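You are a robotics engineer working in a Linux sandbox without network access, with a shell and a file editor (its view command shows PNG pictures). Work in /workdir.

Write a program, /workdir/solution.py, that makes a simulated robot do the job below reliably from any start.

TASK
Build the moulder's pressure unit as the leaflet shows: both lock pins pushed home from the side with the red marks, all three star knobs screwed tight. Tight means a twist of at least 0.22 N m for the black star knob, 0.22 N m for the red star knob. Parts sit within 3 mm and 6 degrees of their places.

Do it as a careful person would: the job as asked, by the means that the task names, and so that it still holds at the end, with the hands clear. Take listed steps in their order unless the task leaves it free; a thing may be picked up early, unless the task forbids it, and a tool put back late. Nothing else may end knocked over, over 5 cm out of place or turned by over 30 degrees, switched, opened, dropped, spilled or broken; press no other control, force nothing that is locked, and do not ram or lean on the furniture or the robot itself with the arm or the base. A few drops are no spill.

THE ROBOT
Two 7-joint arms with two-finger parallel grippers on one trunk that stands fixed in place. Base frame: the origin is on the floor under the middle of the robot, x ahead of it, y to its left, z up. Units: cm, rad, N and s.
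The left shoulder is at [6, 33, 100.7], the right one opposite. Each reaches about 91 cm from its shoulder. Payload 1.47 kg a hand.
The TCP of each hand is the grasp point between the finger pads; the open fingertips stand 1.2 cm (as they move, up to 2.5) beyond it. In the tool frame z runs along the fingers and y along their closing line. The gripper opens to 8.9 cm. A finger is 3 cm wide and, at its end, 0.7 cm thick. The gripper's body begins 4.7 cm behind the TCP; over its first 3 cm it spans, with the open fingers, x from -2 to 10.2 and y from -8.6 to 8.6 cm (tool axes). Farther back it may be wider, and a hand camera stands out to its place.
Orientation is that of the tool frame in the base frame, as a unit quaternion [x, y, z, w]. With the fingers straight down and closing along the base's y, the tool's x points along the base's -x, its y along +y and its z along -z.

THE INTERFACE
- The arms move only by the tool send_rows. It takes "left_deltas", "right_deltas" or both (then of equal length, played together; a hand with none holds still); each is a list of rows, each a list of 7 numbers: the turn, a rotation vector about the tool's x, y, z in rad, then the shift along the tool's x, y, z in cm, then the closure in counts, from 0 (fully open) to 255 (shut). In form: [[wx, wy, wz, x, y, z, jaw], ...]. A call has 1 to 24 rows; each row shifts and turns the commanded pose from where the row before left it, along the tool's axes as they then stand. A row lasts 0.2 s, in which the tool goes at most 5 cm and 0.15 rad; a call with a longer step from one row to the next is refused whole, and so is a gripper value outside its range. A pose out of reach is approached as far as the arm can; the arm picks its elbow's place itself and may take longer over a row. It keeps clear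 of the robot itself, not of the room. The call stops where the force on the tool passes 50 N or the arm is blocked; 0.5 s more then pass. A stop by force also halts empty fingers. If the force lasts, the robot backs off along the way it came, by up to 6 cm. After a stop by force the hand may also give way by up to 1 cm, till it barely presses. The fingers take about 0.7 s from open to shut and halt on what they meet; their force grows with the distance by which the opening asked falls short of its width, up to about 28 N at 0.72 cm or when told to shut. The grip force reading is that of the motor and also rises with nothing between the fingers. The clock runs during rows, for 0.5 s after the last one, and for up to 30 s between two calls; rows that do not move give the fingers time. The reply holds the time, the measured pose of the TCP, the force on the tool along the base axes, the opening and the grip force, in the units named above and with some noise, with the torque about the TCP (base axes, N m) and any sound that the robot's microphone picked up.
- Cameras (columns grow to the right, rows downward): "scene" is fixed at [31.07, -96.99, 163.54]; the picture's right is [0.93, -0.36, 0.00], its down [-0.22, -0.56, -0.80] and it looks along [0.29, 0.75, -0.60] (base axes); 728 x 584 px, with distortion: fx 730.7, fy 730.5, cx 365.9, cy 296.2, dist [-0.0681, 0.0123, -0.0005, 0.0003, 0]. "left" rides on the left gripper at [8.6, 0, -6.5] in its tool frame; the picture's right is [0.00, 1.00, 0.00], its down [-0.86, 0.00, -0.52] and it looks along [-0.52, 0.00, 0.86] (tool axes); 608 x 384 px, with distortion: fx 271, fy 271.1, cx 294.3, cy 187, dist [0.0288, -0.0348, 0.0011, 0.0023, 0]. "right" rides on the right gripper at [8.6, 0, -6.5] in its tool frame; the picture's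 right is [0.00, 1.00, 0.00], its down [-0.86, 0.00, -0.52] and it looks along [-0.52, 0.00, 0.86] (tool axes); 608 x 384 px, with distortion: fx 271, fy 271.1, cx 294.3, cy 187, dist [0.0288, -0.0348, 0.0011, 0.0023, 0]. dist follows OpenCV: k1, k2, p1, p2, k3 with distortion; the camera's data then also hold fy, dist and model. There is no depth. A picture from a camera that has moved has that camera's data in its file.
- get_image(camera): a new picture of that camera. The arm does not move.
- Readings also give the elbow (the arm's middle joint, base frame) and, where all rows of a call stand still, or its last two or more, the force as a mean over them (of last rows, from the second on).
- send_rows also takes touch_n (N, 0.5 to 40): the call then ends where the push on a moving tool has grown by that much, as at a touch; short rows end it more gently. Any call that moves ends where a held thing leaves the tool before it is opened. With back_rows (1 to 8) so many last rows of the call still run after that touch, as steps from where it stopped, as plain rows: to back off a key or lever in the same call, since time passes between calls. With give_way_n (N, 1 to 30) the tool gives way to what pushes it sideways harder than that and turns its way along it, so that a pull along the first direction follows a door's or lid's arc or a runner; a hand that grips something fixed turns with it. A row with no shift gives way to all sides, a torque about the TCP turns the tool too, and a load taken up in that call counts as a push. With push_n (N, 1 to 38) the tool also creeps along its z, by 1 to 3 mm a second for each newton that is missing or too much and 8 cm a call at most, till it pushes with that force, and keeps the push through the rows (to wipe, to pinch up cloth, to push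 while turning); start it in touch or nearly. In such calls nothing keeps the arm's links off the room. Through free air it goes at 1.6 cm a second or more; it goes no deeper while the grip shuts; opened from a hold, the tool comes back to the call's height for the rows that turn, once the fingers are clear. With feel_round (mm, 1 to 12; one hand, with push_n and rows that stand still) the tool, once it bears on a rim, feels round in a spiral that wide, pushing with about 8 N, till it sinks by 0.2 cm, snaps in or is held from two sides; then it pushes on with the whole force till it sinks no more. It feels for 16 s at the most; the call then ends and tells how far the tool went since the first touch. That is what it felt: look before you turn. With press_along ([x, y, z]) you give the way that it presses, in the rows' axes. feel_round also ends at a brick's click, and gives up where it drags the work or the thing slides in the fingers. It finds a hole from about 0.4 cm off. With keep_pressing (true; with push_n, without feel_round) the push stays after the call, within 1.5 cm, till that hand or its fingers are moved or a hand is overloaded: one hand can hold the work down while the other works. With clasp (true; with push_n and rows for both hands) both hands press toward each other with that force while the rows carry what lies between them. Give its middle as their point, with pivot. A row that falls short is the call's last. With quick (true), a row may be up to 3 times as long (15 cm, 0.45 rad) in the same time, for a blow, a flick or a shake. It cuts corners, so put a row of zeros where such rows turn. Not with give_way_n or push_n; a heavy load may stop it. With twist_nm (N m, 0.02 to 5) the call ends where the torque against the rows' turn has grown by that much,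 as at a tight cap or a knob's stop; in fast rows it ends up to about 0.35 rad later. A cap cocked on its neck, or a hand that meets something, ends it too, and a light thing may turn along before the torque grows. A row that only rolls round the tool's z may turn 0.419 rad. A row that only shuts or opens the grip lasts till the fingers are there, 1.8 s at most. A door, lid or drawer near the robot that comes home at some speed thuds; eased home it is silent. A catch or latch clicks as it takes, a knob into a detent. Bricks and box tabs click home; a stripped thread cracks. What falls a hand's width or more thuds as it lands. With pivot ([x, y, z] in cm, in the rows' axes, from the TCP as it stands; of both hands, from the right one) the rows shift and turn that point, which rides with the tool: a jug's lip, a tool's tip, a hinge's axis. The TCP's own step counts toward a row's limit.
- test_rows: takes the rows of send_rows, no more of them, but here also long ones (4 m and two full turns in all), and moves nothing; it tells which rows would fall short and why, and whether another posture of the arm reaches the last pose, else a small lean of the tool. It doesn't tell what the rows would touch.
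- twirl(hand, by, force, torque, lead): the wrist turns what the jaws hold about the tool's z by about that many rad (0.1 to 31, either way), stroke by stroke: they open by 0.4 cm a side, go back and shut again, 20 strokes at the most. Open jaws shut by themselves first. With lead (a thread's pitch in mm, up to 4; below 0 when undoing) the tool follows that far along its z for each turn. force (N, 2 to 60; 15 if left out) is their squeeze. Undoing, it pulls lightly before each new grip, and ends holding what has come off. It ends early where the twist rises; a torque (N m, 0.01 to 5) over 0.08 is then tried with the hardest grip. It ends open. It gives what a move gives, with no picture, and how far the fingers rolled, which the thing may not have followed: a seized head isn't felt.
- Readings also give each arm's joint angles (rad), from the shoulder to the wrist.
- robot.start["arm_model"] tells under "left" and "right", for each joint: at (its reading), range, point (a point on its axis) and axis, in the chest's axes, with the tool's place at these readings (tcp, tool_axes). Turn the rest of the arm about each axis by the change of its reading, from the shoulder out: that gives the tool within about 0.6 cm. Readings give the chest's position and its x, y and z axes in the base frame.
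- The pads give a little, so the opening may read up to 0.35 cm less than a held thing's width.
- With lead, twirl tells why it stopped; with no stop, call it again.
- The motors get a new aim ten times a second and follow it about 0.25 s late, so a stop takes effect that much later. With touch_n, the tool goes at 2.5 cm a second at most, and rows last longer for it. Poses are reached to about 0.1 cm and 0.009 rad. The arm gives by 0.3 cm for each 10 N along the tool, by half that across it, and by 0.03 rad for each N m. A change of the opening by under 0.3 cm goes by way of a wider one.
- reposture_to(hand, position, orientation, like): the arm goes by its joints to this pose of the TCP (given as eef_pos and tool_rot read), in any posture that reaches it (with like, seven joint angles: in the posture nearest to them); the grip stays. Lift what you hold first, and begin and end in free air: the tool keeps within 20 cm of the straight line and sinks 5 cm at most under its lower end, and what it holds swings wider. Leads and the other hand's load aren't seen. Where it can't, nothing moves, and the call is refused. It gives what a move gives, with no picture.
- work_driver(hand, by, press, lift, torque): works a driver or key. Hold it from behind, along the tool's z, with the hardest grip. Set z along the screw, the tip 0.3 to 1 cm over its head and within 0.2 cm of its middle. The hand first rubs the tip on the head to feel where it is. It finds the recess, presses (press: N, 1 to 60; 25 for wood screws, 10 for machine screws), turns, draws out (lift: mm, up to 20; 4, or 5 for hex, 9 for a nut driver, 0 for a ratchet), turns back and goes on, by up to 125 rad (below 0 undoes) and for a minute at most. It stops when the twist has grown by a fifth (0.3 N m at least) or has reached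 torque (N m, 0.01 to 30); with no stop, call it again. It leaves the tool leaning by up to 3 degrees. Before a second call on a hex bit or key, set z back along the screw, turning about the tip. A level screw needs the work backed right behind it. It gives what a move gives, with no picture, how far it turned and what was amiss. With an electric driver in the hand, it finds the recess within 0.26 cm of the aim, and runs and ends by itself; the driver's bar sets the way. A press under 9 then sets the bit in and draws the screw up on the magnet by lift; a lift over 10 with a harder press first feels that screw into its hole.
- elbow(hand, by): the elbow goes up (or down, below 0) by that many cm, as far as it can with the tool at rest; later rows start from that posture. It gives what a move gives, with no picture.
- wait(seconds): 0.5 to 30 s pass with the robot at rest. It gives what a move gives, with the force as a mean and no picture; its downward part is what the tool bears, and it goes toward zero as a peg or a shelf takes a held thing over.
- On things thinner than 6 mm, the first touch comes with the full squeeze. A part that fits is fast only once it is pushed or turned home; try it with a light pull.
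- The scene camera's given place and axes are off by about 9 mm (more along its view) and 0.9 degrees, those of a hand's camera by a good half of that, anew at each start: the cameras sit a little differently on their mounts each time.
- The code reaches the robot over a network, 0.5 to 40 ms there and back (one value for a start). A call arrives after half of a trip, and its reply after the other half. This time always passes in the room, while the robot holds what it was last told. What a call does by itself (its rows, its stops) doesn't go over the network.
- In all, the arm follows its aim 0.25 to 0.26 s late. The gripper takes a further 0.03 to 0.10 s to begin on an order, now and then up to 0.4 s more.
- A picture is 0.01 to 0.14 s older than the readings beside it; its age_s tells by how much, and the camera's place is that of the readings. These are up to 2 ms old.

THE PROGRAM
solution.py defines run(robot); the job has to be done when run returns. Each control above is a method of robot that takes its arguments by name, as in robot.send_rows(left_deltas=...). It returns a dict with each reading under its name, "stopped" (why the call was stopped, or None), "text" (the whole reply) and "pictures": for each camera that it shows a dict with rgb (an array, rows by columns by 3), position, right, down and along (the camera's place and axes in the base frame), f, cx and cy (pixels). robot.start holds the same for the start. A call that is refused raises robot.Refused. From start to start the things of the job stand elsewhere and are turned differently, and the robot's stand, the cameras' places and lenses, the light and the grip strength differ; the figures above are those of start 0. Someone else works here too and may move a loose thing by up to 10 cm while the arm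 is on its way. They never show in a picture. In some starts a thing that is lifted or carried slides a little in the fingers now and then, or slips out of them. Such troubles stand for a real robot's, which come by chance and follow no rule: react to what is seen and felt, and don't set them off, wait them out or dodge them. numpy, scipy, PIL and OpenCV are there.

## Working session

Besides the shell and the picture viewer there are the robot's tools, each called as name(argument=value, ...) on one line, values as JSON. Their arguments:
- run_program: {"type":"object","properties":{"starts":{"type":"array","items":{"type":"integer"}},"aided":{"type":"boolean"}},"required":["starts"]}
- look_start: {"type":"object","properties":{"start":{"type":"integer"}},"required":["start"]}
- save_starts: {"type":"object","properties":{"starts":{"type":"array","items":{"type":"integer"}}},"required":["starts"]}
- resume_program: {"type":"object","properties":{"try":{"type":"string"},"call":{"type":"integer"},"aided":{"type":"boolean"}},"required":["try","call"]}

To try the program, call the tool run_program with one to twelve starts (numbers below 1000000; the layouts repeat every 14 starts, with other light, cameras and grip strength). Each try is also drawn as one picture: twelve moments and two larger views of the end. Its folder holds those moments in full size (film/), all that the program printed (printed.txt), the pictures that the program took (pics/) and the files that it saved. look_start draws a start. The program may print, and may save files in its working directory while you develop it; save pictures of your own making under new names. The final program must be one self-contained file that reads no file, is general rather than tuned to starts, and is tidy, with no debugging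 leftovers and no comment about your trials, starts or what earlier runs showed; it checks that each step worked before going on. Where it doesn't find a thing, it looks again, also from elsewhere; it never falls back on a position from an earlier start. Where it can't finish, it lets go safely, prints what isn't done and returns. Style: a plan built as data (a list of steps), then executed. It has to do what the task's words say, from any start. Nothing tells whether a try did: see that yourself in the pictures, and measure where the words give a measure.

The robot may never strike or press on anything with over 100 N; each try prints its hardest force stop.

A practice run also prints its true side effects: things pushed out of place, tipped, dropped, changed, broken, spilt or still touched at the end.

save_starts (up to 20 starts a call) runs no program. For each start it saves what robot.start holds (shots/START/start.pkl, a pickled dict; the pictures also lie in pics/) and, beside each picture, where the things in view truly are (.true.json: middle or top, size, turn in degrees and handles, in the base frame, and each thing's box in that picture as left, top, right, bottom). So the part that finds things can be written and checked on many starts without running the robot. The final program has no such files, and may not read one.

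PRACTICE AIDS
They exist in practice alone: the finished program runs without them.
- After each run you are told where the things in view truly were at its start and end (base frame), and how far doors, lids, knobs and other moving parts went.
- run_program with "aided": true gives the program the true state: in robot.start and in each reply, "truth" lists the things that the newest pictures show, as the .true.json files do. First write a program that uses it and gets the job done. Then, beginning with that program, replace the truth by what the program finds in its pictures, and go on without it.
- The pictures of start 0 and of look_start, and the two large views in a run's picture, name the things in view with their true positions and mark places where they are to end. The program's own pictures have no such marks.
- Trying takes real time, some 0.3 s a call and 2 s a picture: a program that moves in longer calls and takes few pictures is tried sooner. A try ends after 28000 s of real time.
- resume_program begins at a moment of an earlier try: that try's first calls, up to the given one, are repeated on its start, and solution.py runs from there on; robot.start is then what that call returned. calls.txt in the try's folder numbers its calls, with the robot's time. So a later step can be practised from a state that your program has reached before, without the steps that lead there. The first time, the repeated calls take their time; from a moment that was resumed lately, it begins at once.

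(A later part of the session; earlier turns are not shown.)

```bash
cd /workdir && cat src/a_geom.py src/b_shape.py && cat tmp/kin0.py tmp/exp0.py && cat solution.py
```

```text
import itertools
from dataclasses import dataclass, field

import cv2
import numpy as np
from scipy import ndimage
from scipy.spatial.transform import Rotation

# ---------------------------------------------------------------- geometry

X, Y, Z = np.eye(3)


def unit(v):
    v = np.asarray(v, float)
    return v / np.maximum(np.linalg.norm(v, axis=-1, keepdims=True), 1e-12)


def pose(position=(0, 0, 0), rotation=None):
    T = np.eye(4)
    T[:3, 3] = position
    if rotation is not None:
        T[:3, :3] = rotation
    return T


def shift(x=0.0, y=0.0, z=0.0):
    return pose((x, y, z))


def rotation(vector):
    return Rotation.from_rotvec(vector).as_matrix()


def turn(axis, degrees):
    return pose(rotation=rotation(unit(axis) * np.radians(degrees)))


def rotation_vector(R):
    return Rotation.from_matrix(R).as_rotvec()


def inverse(T):
    out = np.zeros_like(T)
    out[..., :3, :3] = np.swapaxes(T[..., :3, :3], -1, -2)
    out[..., :3, 3] = -np.einsum("...ij,...j->...i", out[..., :3, :3], T[..., :3, 3])
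    out[..., 3, 3] = 1
    return out


def apply(T, points):
    return np.asarray(points, float) @ T[:3, :3].T + T[:3, 3]


def moved(T, offset):
    return pose(offset) @ T


def nudge(step):
    """The pose of a small step: a rotation vector, then a shift."""
    return pose(step[3:], rotation(step[:3]))


def step_of(T):
    return np.r_[rotation_vector(T[:3, :3]), T[:3, 3]]


def frame(position, z, y):
    """The pose with the given z axis whose y axis is nearest to y."""
    z = unit(z)
    x = unit(np.cross(y, z))
    return pose(position, np.column_stack([x, np.cross(z, x), z]))


def angle_between(a, b):
    return np.degrees(np.arccos(np.clip(np.sum(unit(a) * unit(b), axis=-1), -1, 1)))


def heading(degrees):
    return np.array([np.cos(np.radians(degrees)), np.sin(np.radians(degrees)), 0.0])


def yaw_of(T):
    return np.degrees(np.arctan2(T[1, 0], T[0, 0]))


def gap(A, B):
    """Distance (cm) and angle (degrees) between two poses."""
    step = step_of(inverse(A) @ B)
    return np.linalg.norm(step[3:]), np.degrees(np.linalg.norm(step[:3]))


def blend(A, B, share):
    R = A[:3, :3] @ rotation(share * rotation_vector(A[:3, :3].T @ B[:3, :3]))
    return pose(A[:3, 3] + share * (B[:3, 3] - A[:3, 3]), R)


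def skew(v):
    return np.cross(np.eye(3), v)


# ---------------------------------------------------------------- shapes


class Shape:
    """A rigid thing made of boxes and upright cylinders, with the edges that a picture shows of it."""

    def __init__(self, spacing=0.4):
        self.spacing = spacing
        self.centres, self.halves = np.zeros((0, 3)), np.zeros((0, 3))
        self.round = np.zeros(0, bool)
        self.edge_points, self.edge_ways = np.zeros((0, 3)), np.zeros((0, 3))
        self.edge_trust = np.zeros(0)
        self.barrels = []

    def count(self, length):
        return max(2, int(length / self.spacing + 0.513))

    def solid(self, size, z0, z1, at=(0, 0), is_round=False):
        self.centres = np.vstack([self.centres, [*at, (z0 + z1) / 2]])
        self.halves = np.vstack([self.halves, [size[0] / 2, size[1] / 2, (z1 - z0) / 2]])
        self.round = np.append(self.round, is_round)
        return self

    def edge(self, points, ways, trust):
        if trust:
            self.edge_points = np.vstack([self.edge_points, points])
            self.edge_ways = np.vstack([self.edge_ways, np.broadcast_to(unit(ways), points.shape)])
            self.edge_trust = np.r_[self.edge_trust, np.full(len(points), trust)]
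        return self

    def line(self, a, b, trust=1.0):
        a, b = np.array(a, float), np.array(b, float)
        n = self.count(np.linalg.norm(b - a))
        return self.edge(a + np.outer((np.arange(n) + 1) / (n + 1), b - a), b - a, trust)

    def outline(self, size, z, at=(0, 0), trust=1.0):
        corners = np.array([[1, 1], [-1, 1], [-1, -1], [1, -1]]) * np.array(size) / 2 + at
        for a, b in zip(corners, np.roll(corners, 1, axis=0)):
            self.line([*a, z], [*b, z], trust)
        return self

    def ring(self, diameter, z, at=(0, 0), trust=1.0, lobes=0, depth=0.0):
        n = max(16, self.count(np.pi * diameter)) if not lobes else 8 * lobes

        def point(a):
            radius = diameter / 2 - depth * (1 - np.cos(lobes * a)) / 2
            return np.column_stack([at[0] + radius * np.cos(a), at[1] + radius * np.sin(a), np.full(n, z)])

        angles = np.arange(n) * 2 * np.pi / n
        return self.edge(point(angles), point(angles + 0.01) - point(angles - 0.01), trust)

    def box(self, size, z0, z1, at=(0, 0), trust=(0.5, 1.0, 1.0)):
        """trust: how clearly its lower, upright and upper edges show."""
        self.solid(size, z0, z1, at)
        self.outline(size, z0, at, trust[0]).outline(size, z1, at, trust[2])
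        for signs in itertools.product((-0.5, 0.5), repeat=2):
            corner = np.array(at) + np.array(signs) * size
            self.line([*corner, z0], [*corner, z1], trust[1])
        return self

    def cylinder(self, diameter, z0, z1, at=(0, 0), trust=(0.5, 1.0, 1.0)):
        self.solid((diameter, diameter), z0, z1, at, True)
        self.ring(diameter, z0, at, trust[0]).ring(diameter, z1, at, trust[2])
        if trust[1]:
            self.barrels.append((np.array(at, float), diameter / 2, z0, z1, trust[1]))
        return self

    def edges_from(self, eye):
        """Points, ways and trust of all edges, with the outlines of round solids as seen from eye."""
        points, ways, trust = [self.edge_points], [self.edge_ways], [self.edge_trust]
        for at, radius, z0, z1, weight in self.barrels:
            offset = eye[:2] - at
            distance = np.linalg.norm(offset)
            if distance > 1.05 * radius:
                n = self.count(z1 - z0)
                heights = z0 + (z1 - z0) * (np.arange(n) + 1) / (n + 1)
                for side in (-1, 1):
                    a = np.arctan2(offset[1], offset[0]) + side * np.arccos(radius / distance)
                    points.append(np.column_stack([np.tile(at + radius * np.array([np.cos(a), np.sin(a)]), (n, 1)), heights]))
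                    ways.append(np.tile(Z, (n, 1)))
                    trust.append(np.full(n, weight))
        return np.vstack(points), np.vstack(ways), np.concatenate(trust)

    def entry(self, eye, targets, grow=0.0):
        """For each solid and each ray from eye (0) to a target (1): where the ray enters, or infinity."""
        ray = (targets - eye)[None]
        ray = np.where(np.abs(ray) < 1e-9, 1e-9, ray)
        start = (eye - self.centres)[:, None]
        half = np.maximum(self.halves + grow, 1e-3)[:, None]
        a, b = (-half - start) / ray, (half - start) / ray
        near, far = np.minimum(a, b).max(-1), np.maximum(a, b).min(-1)
        if self.round.any():
            flat, base = ray[..., :2], start[self.round][..., :2]
            aa, bb = (flat ** 2).sum(-1), (flat * base).sum(-1)
            square = bb ** 2 - aa * ((base ** 2).sum(-1) - half[self.round][..., 0] ** 2)
            root = np.sqrt(np.maximum(square, 0))
            near[self.round] = np.where(square > 0, np.maximum(near[self.round], (-bb - root) / aa), np.inf)
            far[self.round] = np.minimum(far[self.round], (root - bb) / aa)
        return np.where((near < far) & (near > 0), near, np.inf)

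    def hides(self, eye, targets, grow=0.0):
        return (self.entry(eye, targets, grow) < 1).any(0)

    def distance(self, points):
        """Signed distance of points (..., 3) from the shape."""
        nearest = np.full(points.shape[:-1], np.inf)
        for centre, half, is_round in zip(self.centres, self.halves, self.round):
            d = np.abs(points - centre)
            if is_round:
                d = np.stack([np.hypot(d[..., 0], d[..., 1]) - half[0], d[..., 2] - half[2]], -1)
            else:
                d = d - half
            nearest = np.minimum(nearest, np.sqrt((np.maximum(d, 0) ** 2).sum(-1)) + np.minimum(d.max(-1), 0))
        return nearest

exec(open('/workdir/src/a_geom.py').read())
class Kin:
    def __init__(s, model, chest):
        s.at=np.array(model['at']); s.lim=np.array(model['range'])
        s.pt=np.array(model['point'])+chest; s.ax=unit(model['axis'])
        s.home=pose(np.array(model['tcp'])+chest, Rotation.from_matrix(np.array(model['tool_axes']).T).as_matrix())
        s.K=np.array([skew(a) for a in s.ax]); s.K2=s.K@s.K
    def fk(s,q):
        q=np.atleast_2d(q); n=len(q); d=q-s.at
        R=np.tile(np.eye(3),(n,1,1)); t=np.zeros((n,3)); P=np.empty((n,7,3)); A=np.empty((n,7,3))
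        for j in range(7):
            P[:,j]=R@s.pt[j]+t; A[:,j]=R@s.ax[j]
            R=R@(np.eye(3)+np.sin(d[:,j])[:,None,None]*s.K[j]+(1-np.cos(d[:,j]))[:,None,None]*s.K2[j])
            t=P[:,j]-R@s.pt[j]
        T=np.tile(np.eye(4),(n,1,1)); T[:,:3,:3]=R; T[:,:3,3]=t
        return T@s.home,P,A
    def ik(s,T,seed=None,it=40):
        T=np.asarray(T).reshape(-1,4,4); n=len(T)
        if seed is None:
            rel=T[:,:3,3]-12*T[:,:3,2]-s.pt[0]; b=np.arctan2(rel[:,1],rel[:,0])
            q=np.tile([0,0.4,0,1.4,0,1.3,0.],(n,1)); q[:,0]=b*s.fk(np.zeros(7))[2][0,0,2]
            F,P,A=s.fk(q)
            xa=F[:,:3,0]; ax=A[:,6]
            xt=Rotation.align_vectors  
            sw=Rotation.from_rotvec(unit(np.cross(T[:,:3,2],F[:,:3,2]))*np.radians(angle_between(T[:,:3,2],F[:,:3,2]))[:,None]).apply(T[:,:3,0])
            q[:,6]=np.clip(np.arctan2(np.sum(np.cross(xa,sw)*ax,1),np.sum(xa*sw,1)),-2.9,2.9)
        else: q=np.tile(seed,(n,1)).astype(float)
        lo=s.lim[:,0]+0.1; hi=s.lim[:,1]-0.1; lo[3]=0.55
        for i in range(it):
            F,P,A=s.fk(q)
            e=np.hstack([20*Rotation.from_matrix(T[:,:3,:3]@F[:,:3,:3].transpose(0,2,1)).as_rotvec(),T[:,:3,3]-F[:,:3,3]])
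            J=np.concatenate([20*A,np.cross(A,F[:,None,:3,3]-P)],2).transpose(0,2,1)
            dq=(J.transpose(0,2,1)@np.linalg.solve(J@J.transpose(0,2,1)+4*np.eye(6),e[...,None]))[...,0]
            dq/=np.maximum(1,np.abs(dq).max(1,keepdims=True)/0.4)
            q=np.clip(q+dq,lo,hi)
        return q,np.linalg.norm(e,axis=1)
class Dev:
    def __init__(s,robot):
        s.robot=robot; s.r=robot.start
        import pickle
        am=robot.start.get('arm_model') or pickle.load(open('/workdir/shots/0/start.pkl','rb'))['arm_model']
        s.k={h:Kin(am[h],np.array([0,0,100.7])) for h in('left','right')}; s.jaw={'left':0,'right':0}; s.pics=[]
    def T(s,h): return pose(s.r[h+'_eef_pos'],Rotation.from_quat(s.r[h+'_tool_rot']).as_matrix())
    def rows(s,h,Ts,jaw=None,lin=4.5,ang=0.14,**kw):
        if jaw is not None: s.jaw[h]=jaw
        c=s.T(h); rows=[]
        for T in Ts:
            d,a=gap(c,T); n=int(max(1,np.ceil(d/lin),np.ceil(np.radians(a)/ang))); c0=c
            for i in range(1,n+1):
                nx=blend(c0,T,i/n); rows.append([*map(float,step_of(inverse(c)@nx)),s.jaw[h]]); c=nx
        for i in range(0,len(rows),24):
            s.r=s.robot.send_rows(**{h+'_deltas':rows[i:i+24]},**kw)
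            if s.r['stopped']: print('  stopped',s.r['stopped']); break
        return s.r
    def go(s,h,T):
        k=s.k[h]; q0=np.array(s.r[h+'_joint angles']); q,e=k.ik(T)
        if e[0]>0.3: print('no ik',h,T[:3,3].round(1),e); return False
        n=int(np.ceil(np.abs(q[0]-q0).max()/0.12))+1
        F=k.fk(q0+np.linspace(0,1,n+1)[1:,None]*(q[0]-q0))[0]; F[-1]=T
        s.rows(h,F)
        d,a=gap(s.T(h),T)
        if d>0.15 or a>0.5: s.rows(h,[T])
        print('go',h,T[:3,3].round(1),'err %.2f %.2f'%(d,a),'q',q[0].round(2),s.r[h+'_joint angles']); return True
    def view(s,target,dist,elev,az,flip=False):
        along=-(np.cos(np.radians(elev))*heading(az)+np.sin(np.radians(elev))*Z)
        right=np.cross(heading(az),Z)*(-1 if flip else 1)
        down=np.cross(along,right)
        C=pose(np.array(target)-dist*along,np.column_stack([right,down,along]))
        M=pose([8.6,0,-6.5],np.column_stack([Y,unit([-.855,0,-.518]),unit([-.518,0,.855])]))
        return C@inverse(M)
    def snap(s,h,tag=''):
        r=s.robot.get_image(camera=h); p=dict(r['pictures'][h]); p['cam']=h; p['tag']=tag
        for g in('left','right'): p['T'+g]=s.T(g); p['open'+g]=s.r[g+'_opening']
        p['truth']=r.get('truth'); s.pics.append(p); return r
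    def save(s):
        import pickle; pickle.dump(s.pics,open('pics.pkl','wb'))
exec(open('/workdir/tmp/kin0.py').read())
import time
np.set_printoptions(precision=2,suppress=True,linewidth=170)
def tipz(w): return 1.2+np.sqrt(5.5**2-(w/2-0.9)**2)-4.204
def jawof(w): return float(np.interp(-w,[-8.9,-6.78,-4.67,-2.61,-1.18,-0.57,0],[0,60,120,180,220,240,255]))
def G(p,c,t=0,w=None):
    h=heading(c); z=np.sin(np.radians(t))*h-np.cos(np.radians(t))*Z; x=np.cos(np.radians(t))*h+np.sin(np.radians(t))*Z
    return pose(np.array(p,float)-(z*tipz(w) if w else 0),np.column_stack([x,np.cross(z,x),z]))
class E(Dev):
    def __init__(s,robot):
        Dev.__init__(s,robot); s.cmd={}; s.n=0
        for h in s.jaw:
            s.jaw[h]=255 if s.r[h+'_gripper_force']>10 else jawof(s.r[h+'_opening'])
    def rows(s,h,Ts,jaw=None,lin=4.5,ang=0.14,**kw):
        if jaw is not None: s.jaw[h]=jaw
        c=s.cmd.get(h,s.T(h)); rows=[]
        for T in Ts:
            d,a=gap(c,T); n=int(max(1,np.ceil(d/lin),np.ceil(np.radians(a)/ang))); c0=c
            for i in range(1,n+1):
                nx=blend(c0,T,i/n); rows.append([*map(float,step_of(inverse(c)@nx)),s.jaw[h]]); c=nx
        s.cmd[h]=c
        for i in range(0,len(rows),24):
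            s.r=s.robot.send_rows(**{h+'_deltas':rows[i:i+24]},**kw); s.n+=1
            if s.r['stopped']: s.cmd[h]=s.T(h); break
        return s.r
    def say(s,h,tag):
        r=s.r; T=s.T(h)
        extra={k:v for k,v in r.items() if not k.startswith(('left_','right_','chest','text','time','pictures','truth','stop')) and 'joints allow' not in k}
        print(f"[{s.n}] t{r['time_s']} {tag}: tip",T[:3,3]+T[:3,2]*tipz(r[h+'_opening']),'F',r.get(h+'_mean force',r[h+'_contact_force']),'M',r[h+'_moment'],'open',r[h+'_opening'],r[h+'_gripper_force'],(r['stopped'] or '')[:90],extra or '')
    def fine(s,h,T,n=2):
        for i in range(n):
            m=s.T(h); d,a=gap(m,T)
            if d<0.04 and a<0.25: break
            s.rows(h,[s.cmd.get(h,m)@inverse(m)@T])
    def fly(s,h,T,z=98,via=None):
        c=s.cmd.get(h,s.T(h))
        def high(T):
            U=moved(T,(0,0,max(0,z-T[2,3])))
            for k in range(20):
                if s.k[h].ik(U)[1][0]<0.1: break
                v=U[:3,3]-s.k[h].pt[0]; v[2]=0; U=moved(U,-unit(v))
            return U
        A,B=high(c),high(T)
        def ct(T): return np.degrees(np.arctan2(T[1,1],T[0,1]))+90, np.degrees(np.arcsin(T[2,0]))
        (c0,t0),(c1,t1)=ct(A),ct(B)
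        def bearing(T): v=T[:3,3]-s.k[h].pt[0]; return np.degrees(np.arctan2(v[1],v[0]))
        q7=s.r[h+'_joint angles'][6]*(1 if h=='left' else -1)
        c0=c0-360*np.round((c0-bearing(A)-np.degrees(q7))/360); c1=c1-360*np.round((c1-bearing(B))/360)
        n=int(max(1,abs(c1-c0)/20,gap(A,B)[0]/8)); n=int(max(np.ceil(abs(c1-c0)/7.5),np.ceil(gap(A,B)[0]/4.4),np.ceil(abs(t1-t0)/7),1))
        s.rows(h,[A]+[G(A[:3,3]+(B[:3,3]-A[:3,3])*u,c0+(c1-c0)*u,t0+(t1-t0)*u) for u in np.linspace(0,1,n+1)[1:]]+[T])
        if gap(s.T(h),T)[0]>0.5 or gap(s.T(h),T)[1]>2: s.say(h,'SHORT'); print(s.r[h+'_joint angles'],gap(s.T(h),T)); s.save(); raise SystemExit
    def by(s,h,v,**kw): return s.rows(h,[moved(s.cmd.get(h,s.T(h)),v)],**kw)
    def snap(s,h,tag=''):
        r=Dev.snap(s,h,tag); s.n+=1; s.pics[-1]['q']=s.r[h+'_joint angles']; return r
    def pick(s,h,T,w,up=6,tag=''):
        s.jaw[h]=jawof(min(8.9,w+2.0)); s.fly(h,moved(T,(0,0,up))); s.fine(h,moved(T,(0,0,up)),1)
        s.by(h,(0,0,-up),lin=1.5); s.fine(h,T,1); s.rows(h,[s.cmd[h]],255); s.say(h,'grip '+tag); s.snap(h,'grip '+tag)
        s.by(h,(0,0,2.5),lin=0.7); c=s.cmd[h]; s.rows(h,[c,c,c]); s.say(h,'lifted')
    def drop(s,h,w,up=6):
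        s.rows(h,[s.cmd[h]],jawof(min(8.9,w+1.6))); s.say(h,'open'); s.by(h,(0,0,up),lin=2)
    def truth(s,h,names):
        r=s.snap(h,'check')
        print('   truth',[(t['name'],t['centre'],t['yaw'],t['tilt']) for t in r['truth'] if any(n in t['name'] for n in names)])
exec(open('/workdir/tmp/exp0.py').read())
def run(robot):
    try: go(robot)
    except SystemExit: pass
def go(robot):
    d=E(robot); t0=time.time(); R,L='right','left'
    d.fly(L,G([48,14,98],180),104); d.fly(R,G([44,-16,106],90,45),106); d.snap(R,'gripper side')
    d.fly(L,G([48,14,98],90),98); d.snap(R,'gripper back'); d.rows(L,[d.cmd[L]],200); d.snap(R,'gripper back 200')
    d.fly(L,G([40,42,102],90),102)
    # upright, right socket, 1.5 mm off
    d.pick(R,G([59.5,-21,79.8],0,0,1.8),1.8,7,'upright')
    T=G([65.51+0.15,-5.5,84.3],0,0,1.8); d.fly(R,T,94); d.fine(R,T); d.say(R,'above'); d.snap(R,'above socket')
    for k in range(4):
        tip=d.T(R)[2,3]-tipz(1.8); d.by(R,(0,0,80.9-tip),lin=0.25,touch_n=5+2*k); d.say(R,'down')
        if d.T(R)[2,3]-tipz(1.8)<81.4: break
    d.drop(R,1.8,7); d.truth(R,['upright','bed'])
    # upright, left socket, tilted grasp, 1 mm off
    d.pick(R,G([59.5,-14.5,79.8],0,25,1.8),1.8,7,'upright')
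    T=G([65.51,14.5+0.1,84.3],0,25,1.8); d.fly(R,T,94); d.fine(R,T); d.say(R,'above'); d.snap(R,'above socket')
    for k in range(4):
        tip=d.T(R)[2,3]-tipz(1.8)*np.cos(np.radians(25)); d.by(R,(0,0,80.9-tip),lin=0.25,touch_n=5+2*k); d.say(R,'down')
        if d.T(R)[2,3]-tipz(1.8)*np.cos(np.radians(25))<81.4: break
    d.drop(R,1.8,7); d.truth(R,['upright','bed'])
    # pin
    d.pick(R,G([58.8-0.7,-27,75.65],179,0,1.4),1.4,4,'pin')
    T=G([63.76-0.4-4.8-0.7,-5.5+0.05,77.65-0.65],179,0,1.4); d.fly(R,T,93); d.fine(R,T); d.say(R,'before hole'); d.snap(R,'before hole')
    for k in range(5):
        d.by(R,(62.1-d.T(R)[0,3],0,0),lin=0.25,touch_n=4+k); d.say(R,'in')
        if d.T(R)[0,3]>61.9: break
    d.snap(R,'pin in'); d.rows(R,[d.cmd[R]],jawof(2.6)); d.by(R,(-2.2,0,0)); d.rows(R,[d.cmd[R]],250); d.truth(R,['pin','bed'])
    for f in (3,6):
        d.by(R,(3,0,0),lin=0.2,touch_n=f); d.say(R,'push')
    d.by(R,(-1.5,0,0)); d.by(R,(0,0,10)); d.truth(R,['pin','bed','upright'])
    d.save(); print('real',time.time()-t0)
```

```bash
cd /workdir && cat runs/005_start1/printed.txt | cut -c1-330; cat tmp/ba.py tmp/dims.py tmp/sheet.py tmp/meas.py tmp/crop.py
```

```text
[16] t31.6 grip upright: tip [ 59.42 -20.98  79.78] F [0.05, -0.16, -0.06] M [0.02, 0.01, 0.02] open 1.82 21.7  
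[19] t34.1 lifted: tip [ 59.46 -20.92  82.24] F [0.14, 0.26, -1.07] M [0.02, 0.02, -0.03] open 1.82 22.0  
[22] t38.0 above: tip [65.65 -5.44 84.38] F [-0.6, -0.1, -0.5] M [0.0, 0.0, 0.01] open 1.82 21.9  
[24] t39.7 down: tip [65.83 -5.48 83.79] F [-1.4, -0.3, 0.3] M [0.02, 0.03, 0.0] open 1.82 22.2 stopped in row 6 (right hand): the force on the tool changed by as much as was asked; the  
[25] t41.1 down: tip [65.93 -5.43 83.77] F [-0.1, 0.3, 0.0] M [-0.01, -0.02, 0.02] open 1.82 22.3 stopped in row 4 (right hand): the force on the tool changed by as much as was asked; the  
[26] t42.5 down: tip [65.87 -5.45 83.77] F [-0.6, -0.2, 0.3] M [0.03, -0.04, 0.03] open 1.82 22.1 stopped in row 5 (right hand): the force on the tool changed by as much as was asked; the  
[27] t44.0 down: tip [65.85 -5.48 83.77] F [-0.2, -1.7, 0.3] M [-0.01, -0.01, -0.01] open 1.82 21.8 stopped in row 5 (right hand): the force on the tool changed by as much as was asked; the  
[28] t45.0 open: tip [65.75 -5.47 83.86] F [0.18, 0.28, 0.14] M [-0.02, -0.02, 0.0] open 3.46 0.1  
   truth [('moulder bed', [65.4, 4.5, 77.0], -90.0, 0), ('bridge upright', [59.5, -14.5, 80.2], -90.0, 0), ('bridge upright', [60.4, -6.0, 78.7], -102.0, 117)]
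[35] t52.6 grip upright: tip [ 59.53 -14.42  79.83] F [0.09, 0.42, 0.18] M [0.06, -0.03, -0.02] open 1.81 22.0  
[38] t55.0 lifted: tip [ 59.46 -14.45  82.29] F [-0.05, 0.1, -1.0] M [0.0, 0.02, 0.03] open 1.81 21.9  
[41] t59.6 above: tip [65.51 14.54 84.36] F [0.3, -0.5, -1.0] M [-0.02, -0.01, 0.02] open 1.81 22.1  
[43] t63.0 down: tip [65.48 14.53 81.16] F [1.6, -1.2, 1.8] M [-0.02, -0.08, 0.01] open 1.81 21.9  
[44] t63.9 open: tip [65.44 14.52 81.09] F [0.36, -0.43, 0.43] M [0.0, 0.04, -0.01] open 3.44 0.1  
   truth [('moulder bed', [65.4, 4.5, 77.0], -90.0, 0), ('bridge upright', [65.5, 14.5, 81.5], -90.0, 0), ('bridge upright', [60.4, -6.0, 78.7], -102.0, 117)]
[52] t76.8 grip pin: tip [ 58.09 -26.95  75.61] F [-0.03, 0.09, 0.16] M [0.01, -0.02, -0.01] open 1.4 22.0  
[55] t79.3 lifted: tip [ 57.95 -26.92  78.1 ] F [-0.19, -0.03, -0.17] M [-0.01, -0.03, 0.0] open 1.4 22.2  
[56] t84.0 SHORT: tip [58.33 -4.94 79.57] F [-3.5, -1.4, 3.0] M [-0.05, 0.03, -0.05] open 1.4 22.0 stopped in row 17 (right hand): the force on the tool passed its limit at 50 N (the readin 
[0.389, 0.567, 0.124, 1.705, -0.098, 0.857, -2.566] (np.float64(2.6512756690099626), np.float64(1.1607374272988904))
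import pickle,sys
for f in ('src/a_geom.py','src/b_shape.py','tmp/dims.py'): exec(open('/workdir/'+f).read())
np.set_printoptions(precision=3,suppress=True,linewidth=150)
def tipz(w): return 1.2+np.sqrt(5.5**2-(w/2-0.9)**2)-4.204
def fingers(w):
    s=Shape(); t=tipz(w)
    for k in(-1,1): s.solid((3.2,1.0),t-4,t,(0,k*(w/2+0.5))).solid((3.8,4),t-8,t-3.6,(0,k*(w/2+2)))
    return s
class V:
    def __init__(s,p):
        s.p=p; s.cam=p['cam']; s.nom=pose(p['position'],Rotation.from_matrix(np.column_stack([p['right'],p['down'],p['along']])).as_matrix())
        s.img=cv2.GaussianBlur(p['rgb'].astype('f4'),(0,0),0.6); s.k=np.array([p['f'],p['fy'],p['cx'],p['cy'],*p['dist'][:4]])
    def T(s): return s.nom@M[s.cam]
    def px(s,c,k=None):
        fx,fy,cx,cy,k1,k2,p1,p2=s.k+(LENS[s.cam] if k is None else k)
        x,y=c[...,0]/c[...,2],c[...,1]/c[...,2]; r=x*x+y*y; f=1+k1*r+k2*r*r
        return np.stack([fx*(x*f+2*p1*x*y+p2*(r+2*x*x))+cx,fy*(y*f+p1*(r+2*y*y)+2*p2*x*y)+cy],-1)
M={'left':np.eye(4),'right':np.eye(4),'scene':np.eye(4)}; LENS={c:np.zeros(8) for c in M}
def samples(v,name,T,S,bodies):
    C=v.T(); eye=C[:3,3]; P,W,tr=S[name].edges_from(apply(inverse(T),eye)); Pw=apply(T,P); c=apply(inverse(C),Pw)
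    ok=(c[:,2]>3)&(np.hypot(c[:,0],c[:,1])<1.15*c[:,2]); c[~ok]=[0,0,1]
    uv=v.px(c); H,Wd=v.img.shape[:2]; ok&=(uv[:,0]>6)&(uv[:,0]<Wd-7)&(uv[:,1]>6)&(uv[:,1]<H-7)
    for n2,T2 in bodies:
        I=inverse(T2); ok&=~S[n2].hides(apply(I,eye),apply(I,Pw),-0.02 if T2 is T else 0.1)
    for h in('left','right'):
        I=inverse(v.p['T'+h]); ok&=~fingers(v.p['open'+h]).hides(apply(I,eye),apply(I,Pw),0.15)
    t=v.px(c+0.01*W@T[:3,:3].T@C[:3,:3])-uv; t=unit(t); n=np.stack([-t[:,1],t[:,0]],-1)
    return np.flatnonzero(ok),uv[ok],n[ok],tr[ok]
def search(v,uv,n,R):
    s=np.arange(-R-1,R+1.01,0.5); t=np.stack([n[:,1],-n[:,0]],-1)
    prof=0
    for a in(-1,0,1):
        g=(uv[:,None]+s[None,:,None]*n[:,None]+a*t[:,None]).astype('f4')
        prof=prof+cv2.remap(v.img,g[...,0],g[...,1],cv2.INTER_CUBIC,borderMode=cv2.BORDER_REPLICATE)/3
    g=np.linalg.norm(prof[:,2:]-prof[:,:-2],axis=-1); s=s[1:-1]
    peak=(g[:,1:-1]>=g[:,2:])&(g[:,1:-1]>g[:,:-2]); sc=peak*np.sqrt(g[:,1:-1])*np.exp(-0.5*(s[1:-1]/(0.7*R))**2)
    i=sc.argmax(1)+1; k=np.arange(len(i)); a,b,c=g[k,i-1],g[k,i],g[k,i+1]
    off=s[i]+0.25*(a-c)/np.minimum(a-2*b+c,-1e-6)
    return off,np.where(sc.max(1)>0,b,0)
def ba(views,bodies,D,free,R,sig,use=None,lens=False,flat=True,verbose=False):
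    S=build(D); cams=sorted({v.cam for v in views}); nb=len(bodies); nl=8*len(cams) if lens else 0
    N=6*len(cams)+6*nb+len(free)+nl; H=np.zeros((N,N)); g=np.zeros(N); Sd=[build({**D,k:D[k]+1e-4}) for k in free]; st={}
    for v in views:
        C=v.T(); Ci=inverse(C)
        for b,(name,T) in enumerate(bodies):
            if use and not use(v,b): continue
            if np.linalg.norm(T[:3,3]-C[:3,3])>(38 if v.cam!='scene' else 300): continue
            idx,uv,n,tr=samples(v,name,T,S,bodies)
            if len(idx)<8: continue
            eye=apply(inverse(T),C[:3,3]); P=S[name].edges_from(eye)[0][idx]; A=Ci@T; c=apply(A,P)
            off,mag=search(v,uv,n,R)
            G=np.stack([((v.px(c+1e-4*e)-uv)*n).sum(1)/1e-4 for e in np.eye(3)],-1); Go=G@A[:3,:3]
            J=np.zeros((len(idx),N)); ic=6*cams.index(v.cam); J[:,ic:ic+6]=-np.hstack([np.cross(c,G),G])
            ib=6*len(cams)+6*b; J[:,ib:ib+6]=np.hstack([np.cross(P,Go),Go])
            for j,s2 in enumerate(Sd):
                P2=s2[name].edges_from(eye)[0]
                J[:,6*len(cams)+6*nb+j]=((P2[idx]-P)*Go).sum(1)/1e-4
            if lens:
                for j in range(8): J[:,N-nl+8*cams.index(v.cam)+j]=((v.px(c,LENS[v.cam]+1e-4*np.eye(8)[j])-uv)*n).sum(1)/1e-4
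            w=tr**2*np.clip((mag-3)/15,0,1)/(1+(off/sig)**2)**2
            H+=J.T@(J*w[:,None]); g+=J.T@(w*off); st.setdefault(name,[]).append(off[mag>8])
    pr=np.r_[np.tile([1/.02]*3+[1]*3,len(cams)),np.tile([5]*3+[.5]*3,nb),np.full(len(free),3.),np.tile([1,1,1,1,100,100,500,500],len(cams))[:nl]]**2
    H+=np.diag(pr)*0.3
    if flat:
        for b,(name,T) in enumerate(bodies):
            ib=6*len(cams)+6*b
            if name=='pin': continue
            e=T[:3,:3].T@np.cross(T[:3,2],Z)
            for k in(0,1): H[ib+k,ib+k]+=1e7; g[ib+k]+=1e7*e[k]
            z0=REST[b]; H[ib+5,ib+5]+=1e5; g[ib+5]+=1e5*(z0-T[2,3])
    x=np.linalg.solve(H,g); sd=np.sqrt(np.diag(np.linalg.inv(H)))
    for i,c in enumerate(cams): M[c]=M[c]@nudge(x[6*i:6*i+6])
    for b in range(nb): ib=6*len(cams)+6*b; bodies[b]=(bodies[b][0],bodies[b][1]@nudge(x[ib:ib+6]))
    for j,k in enumerate(free): D[k]+=x[6*len(cams)+6*nb+j]
    if lens:
        for i,c in enumerate(cams): LENS[c]=LENS[c]+x[N-nl+8*i:N-nl+8*i+8]
    if verbose:
        print({k:round(float(np.median(np.abs(np.concatenate(a)))),2) for k,a in st.items()})
        print(' '.join(f"{k}={D[k]:.3f}({sd[6*len(cams)+6*nb+j]:.2f})" for j,k in enumerate(free)))
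def draw(v,bodies,S,s=3):
    im=cv2.resize(v.p['rgb'][...,::-1],None,fx=s,fy=s,interpolation=cv2.INTER_CUBIC)
    for name,T in bodies:
        for u in samples(v,name,T,S,bodies)[1]: cv2.circle(im,tuple(np.round(((u+.5)*s-.5)*16).astype(int)),16,(0,255,255),-1,cv2.LINE_AA,4)
    return im
def build(D):
    S={}
    s=Shape(0.5); h=D['bed_h']
    s.solid((24,D['bed_w']),0,h).outline((D['pad_w'],D['pad_l']),h+D['pad_t'],trust=1.5)
    for k in(-1,1):
        w=D['bed_w']/2
        s.line((12*k,-w,h),(12*k,w,h),.4).line((12*k,-w,h),(5*k,-w,h),.4).line((12*k,w,h),(5*k,w,h),.4)
        s.outline((D['mark_w'],D['mark_l']),h+D['mark_t'],(k*D['mark_x'],D['mark_y']),1.5)
        s.box((D['sock_w'],D['sock_l']),h,D['sock_h'],(k*D['sock_x'],0),(0.3,0.5,0.5))
        for j in(-1,1): s.cylinder(D['dowel_d'],h,D['dowel_h'],(k*D['dowel_x'],j*D['dowel_y']),(0,0.5,0))
    S['bed']=s
    S['upright']=Shape().box((1.8,2.6),0,D['up_h'],trust=(0,1,1)).cylinder(D['stud_d'],D['up_h'],D['up_top'],trust=(0,0.7,0.3))
    S['pin']=Shape(0.25).cylinder(D['head_d'],0,D['head_l'],trust=(1,1,1)).cylinder(D['pin_d'],D['head_l'],5.2,trust=(0,0.7,0))
    s=Shape().box((D['g_w'],D['g_l']),0,D['g_h'])
    for k in(-1,1): s.ring(D['g_hole'],D['g_h'],(0,k*D['g_y']))
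    S['guide']=s
    s=Shape().box((D['t_w'],D['t_l']),0,D['t_h'],trust=(.5,.5,0)).box((D['p_w'],D['p_l']),D['t_h'],D['p_h'],trust=(1,1,1)).ring(D['fl_d'],D['p_h']+D['fl_t']).cylinder(D['boss_d'],D['p_h'],D['boss_h'],trust=(0,.7,.5)).cylinder(D['pstud_d'],D['boss_h'],D['p_top'],trust=(0,.7,.3))
    S['plate']=s
    S['sleeve']=Shape(0.25).cylinder(D['sl_d'],0,D['sl_h']).ring(D['sl_hole'],D['sl_h'],trust=0.5)
    s=Shape(0.5).box((D['bar_l'],D['bar_w']),0,D['bar_h'])
    for k in(-1,0,1): s.ring(D['bar_hole'],D['bar_h'],(k*D['bar_x'],0))
    S['bar']=s
    S['washer']=Shape(0.25).cylinder(D['w_d'],0,D['w_h']).ring(D['w_hole'],D['w_h'])
    s=Shape(0.25).cylinder(D['hub_d'],0,D['hub_h'],trust=(.7,.7,0)).solid((3.8,3.8),D['hub_h'],D['k_h'],is_round=True)
    s.ring(D['k_d'],D['k_h'],lobes=7,depth=D['k_depth']).ring(D['k_d'],D['hub_h'],lobes=7,depth=D['k_depth'],trust=.5).ring(D['cap_d'],D['cap_h'],trust=1.5)
    S['knob']=s
    return S
D0=dict(bed_h=1.2,bed_w=15,pad_w=10,pad_l=15,pad_t=0.05,mark_w=3.4,mark_l=1.8,mark_t=0.02,mark_x=9.6,mark_y=-6.1,sock_w=2.7,sock_l=3.5,sock_h=4.0,sock_x=10,dowel_d=0.6,dowel_h=2.6,dowel_x=5.9,dowel_y=4.5,
 up_h=8,stud_d=0.8,up_top=10.5,head_d=1.4,head_l=1.2,pin_d=0.6,g_w=1.6,g_l=13,g_h=2.2,g_hole=0.8,g_y=4.5,t_w=10,t_l=11,t_h=1.0,p_w=13.6,p_l=11,p_h=2.0,fl_d=3.6,fl_t=0.1,boss_d=2.0,boss_h=3.4,pstud_d=0.8,p_top=8.4,
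 sl_d=1.8,sl_h=2.3,sl_hole=0.9,bar_l=24,bar_w=3.2,bar_h=1,bar_hole=0.9,bar_x=10,w_d=2.6,w_h=0.5,w_hole=0.9,hub_d=1.8,hub_h=1.2,k_h=2.6,k_d=4.3,k_depth=0.45,cap_d=1.7,cap_h=2.65)
import sys,pickle,cv2,numpy as np
P=pickle.load(open(sys.argv[1],'rb'))
idx=eval(sys.argv[2]) if len(sys.argv)>2 else range(len(P))
ims=[]
for i in idx:
    p=P[i]; im=cv2.resize(p['rgb'][...,::-1],(608,384)).copy(); cv2.putText(im,f"{i} {p['tag']}",(5,20),0,0.6,(0,255,255),2); ims.append(im)
while len(ims)%3: ims.append(ims[0]*0)
cv2.imwrite('tmp/a.png',np.vstack([np.hstack(ims[i:i+3]) for i in range(0,len(ims),3)]))
print(len(P))
exec(open('/workdir/tmp/ba.py').read())
P=pickle.load(open('runs/003_start1/pics.pkl','rb'))
views=[V(p) for p in P if p['cam']!='scene']
M,bodies,D,REST=pickle.load(open('tmp/ba4.pkl','rb'))
for i,v in enumerate(views): v.cam='c%02d'%i; LENS[v.cam]=np.zeros(8)
def ortho(v,F,w,h,s):
    u,w_=np.meshgrid(np.arange(-w,w,1/s),np.arange(h,-h,-1/s))
    uv=v.px(apply(inverse(v.T())@F,np.stack([u,w_,0*u],-1))).astype('f4')
    im=cv2.remap(v.p['rgb'][...,::-1].copy(),uv[...,0],uv[...,1],cv2.INTER_CUBIC); im=(255*(im/255.)**.7).astype('u1')
    ov=im.copy()
    for i in range(-int(w),int(w)+1):
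        cv2.line(ov,(int((i+w)*s),0),(int((i+w)*s),im.shape[0]),(0,255,255),1); cv2.putText(im,str(i),(int((i+w)*s)+2,12),0,0.4,(0,255,255))
    for i in range(-int(h),int(h)+1):
        cv2.line(ov,(0,int((h-i)*s)),(im.shape[1],int((h-i)*s)),(0,255,255),1); cv2.putText(im,str(i),(2,int((h-i)*s)-2),0,0.4,(0,255,255))
    return cv2.addWeighted(im,0.75,ov,0.25,0)
if __name__=='__main__':
  fx=lambda x,y,z:frame([x,y,z],-X,Z)
  fy=lambda x,y,z:frame([x,y,z],-Y,Z)
  L=[(20,fx(65.51-1.75,14.5,77)),(18,fx(65.51-1.75,14.5,77)),(2,fx(59.5-1.3,-21,77)),(20,fx(65.51-4.5,10.45,77)),
   (6,fy(61,-32,77)),(6,fy(59.5,-21-1.3,77)),(20,fx(63.52-5.5,31,77)),(20,fx(63.52,26,81)),
   (9,frame([59.55,-40.32,76],heading(-135),Z)),(13,shift(81.5,-1.5,76)),(0,shift(59.5,-21,76)),(7,shift(61,-32,76.2))]
  ims=[ortho(views[i],F,3.2,3.2,62) for i,F in L]
  cv2.imwrite('tmp/a.png',np.vstack([np.hstack(ims[i:i+4]) for i in(0,4,8)]))
import sys,pickle,cv2,numpy as np
def crops(P,L,out='tmp/a.png',size=420,cols=4,gain=1.0):
    ims=[]
    for i,x,y,r in L:
        im=cv2.getRectSubPix(P[i]['rgb'][...,::-1].copy(),(2*r,2*r),(x,y))
        im=cv2.resize(im,(size,size),interpolation=cv2.INTER_CUBIC); im=np.clip(255*(im/255.)**(1/gain),0,255).astype('u1'); cv2.putText(im,str(i),(5,20),0,0.6,(0,255,255),2); ims.append(im)
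    while len(ims)%cols: ims.append(ims[0]*0)
    cv2.imwrite(out,np.vstack([np.hstack(ims[i:i+cols]) for i in range(0,len(ims),cols)]))
```

```bash
cd /workdir && python3 tmp/sheet.py runs/005_start1/pics.pkl 'range(0,6)'
```

```text
10
```

View /workdir/tmp/a.png

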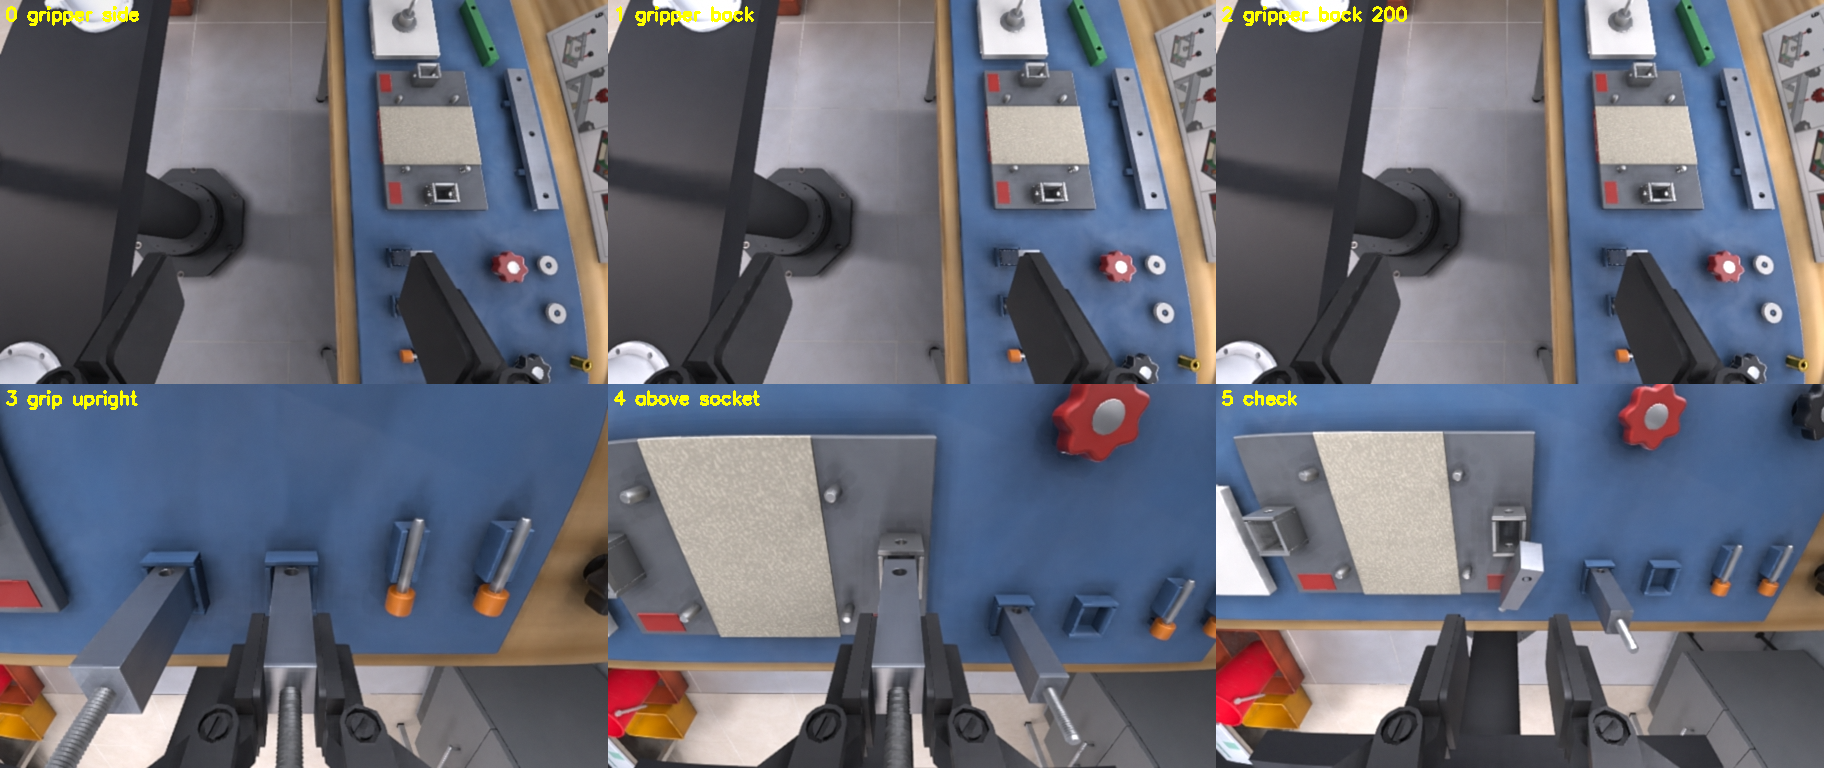

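```bash
cd /workdir && python3 tmp/sheet.py runs/005_start1/pics.pkl 'range(6,10)'; ls runs/005_start1 runs/005_start1/film; cat runs/005_start1/calls.txt | cut -c1-150 | head -70; python3 -c "
import pickle
M,b,D,R=pickle.load(open('tmp/ba4.pkl','rb')); print({k:round(float(v),3) for k,v in D.items()})"
```

```text
10
runs/005_start1:
calls.txt
film
film.png
pics
pics.pkl
printed.txt
solution.py

runs/005_start1/film:
00_0s.png
01_7s.png
02_20s.png
03_26s.png
04_32s.png
05_43s.png
06_48s.png
07_60s.png
08_65s.png
09_71s.png
10_84s.png
11_84s.png
1 1.6 s send_rows
2 7.0 s send_rows
3 7.9 s send_rows
4 8.0 s get_image
5 13.3 s send_rows
6 16.7 s send_rows
7 16.7 s get_image
8 18.0 s send_rows
9 18.0 s get_image
10 20.4 s send_rows
11 26.2 s send_rows
12 27.5 s send_rows
13 28.2 s send_rows
14 29.8 s send_rows
15 30.5 s send_rows
16 31.6 s send_rows
17 31.6 s get_image
18 33.0 s send_rows
19 34.1 s send_rows
20 36.6 s send_rows
21 37.3 s send_rows
22 38.0 s send_rows
23 38.1 s get_image
24 39.7 s send_rows
25 41.1 s send_rows
26 42.5 s send_rows
27 44.0 s send_rows
28 45.0 s send_rows
29 46.3 s send_rows
30 46.3 s get_image
31 48.5 s send_rows
32 49.2 s send_rows
33 50.7 s send_rows
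34 51.5 s send_rows
35 52.6 s send_rows
36 52.6 s get_image
37 53.9 s send_rows
38 55.0 s send_rows
39 58.2 s send_rows
40 58.9 s send_rows
41 59.6 s send_rows
42 59.6 s get_image
43 63.0 s send_rows
44 63.9 s send_rows
45 65.2 s send_rows
46 65.2 s get_image
47 71.0 s send_rows
48 73.1 s send_rows
49 73.8 s send_rows
50 75.0 s send_rows
51 75.7 s send_rows
52 76.8 s send_rows
53 76.8 s get_image
54 78.2 s send_rows
55 79.3 s send_rows
56 84.0 s send_rows
{'bed_h': 1.317, 'bed_w': 14.969, 'pad_w': 9.97, 'pad_l': 15.048, 'pad_t': 0.164, 'mark_w': 3.421, 'mark_l': 1.787, 'mark_t': 0.02, 'mark_x': 9.516, 'mark_y': -6.143, 'sock_w': 2.687, 'sock_l': 3.487, 'sock_h': 3.977, 'sock_x': 10.015, 'dowel_d': 0.687, 'dowel_h': 2.8, 'dowel_x': 5.944, 'dowel_y': 4.528, 'up_h': 7.758, 'stud_d': 0.806, 'up_top': 10.425, 'head_d': 1.391, 'head_l': 1.229, 'pin_d': 0.543, 'g_w': 1.59, 'g_l': 12.971, 'g_h': 2.163, 'g_hole': 0.823, 'g_y': 4.509, 't_w': 10.321, 't_l': 11.076, 't_h': 0.65, 'p_w': 13.6, 'p_l': 10.981, 'p_h': 1.745, 'fl_d': 4.515, 'fl_t': 0.089, 'boss_d': 2.348, 'boss_h': 3.552, 'pstud_d': 0.715, 'p_top': 8.365, 'sl_d': 1.8, 'sl_h': 2.27, 'sl_hole': 0.824, 'bar_l': 24.0, 'bar_w': 3.235, 'bar_h': 0.993, 'bar_hole': 0.879, 'bar_x': 10.0, 'w_d': 2.607, 'w_h': 0.495, 'w_hole': 0.866, 'hub_d': 2.011, 'hub_h': 1.357, 'k_h': 2.616, 'k_d': 4.307, 'k_depth': 0.417, 'cap_d': 1.598, 'cap_h': 2.766}
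```

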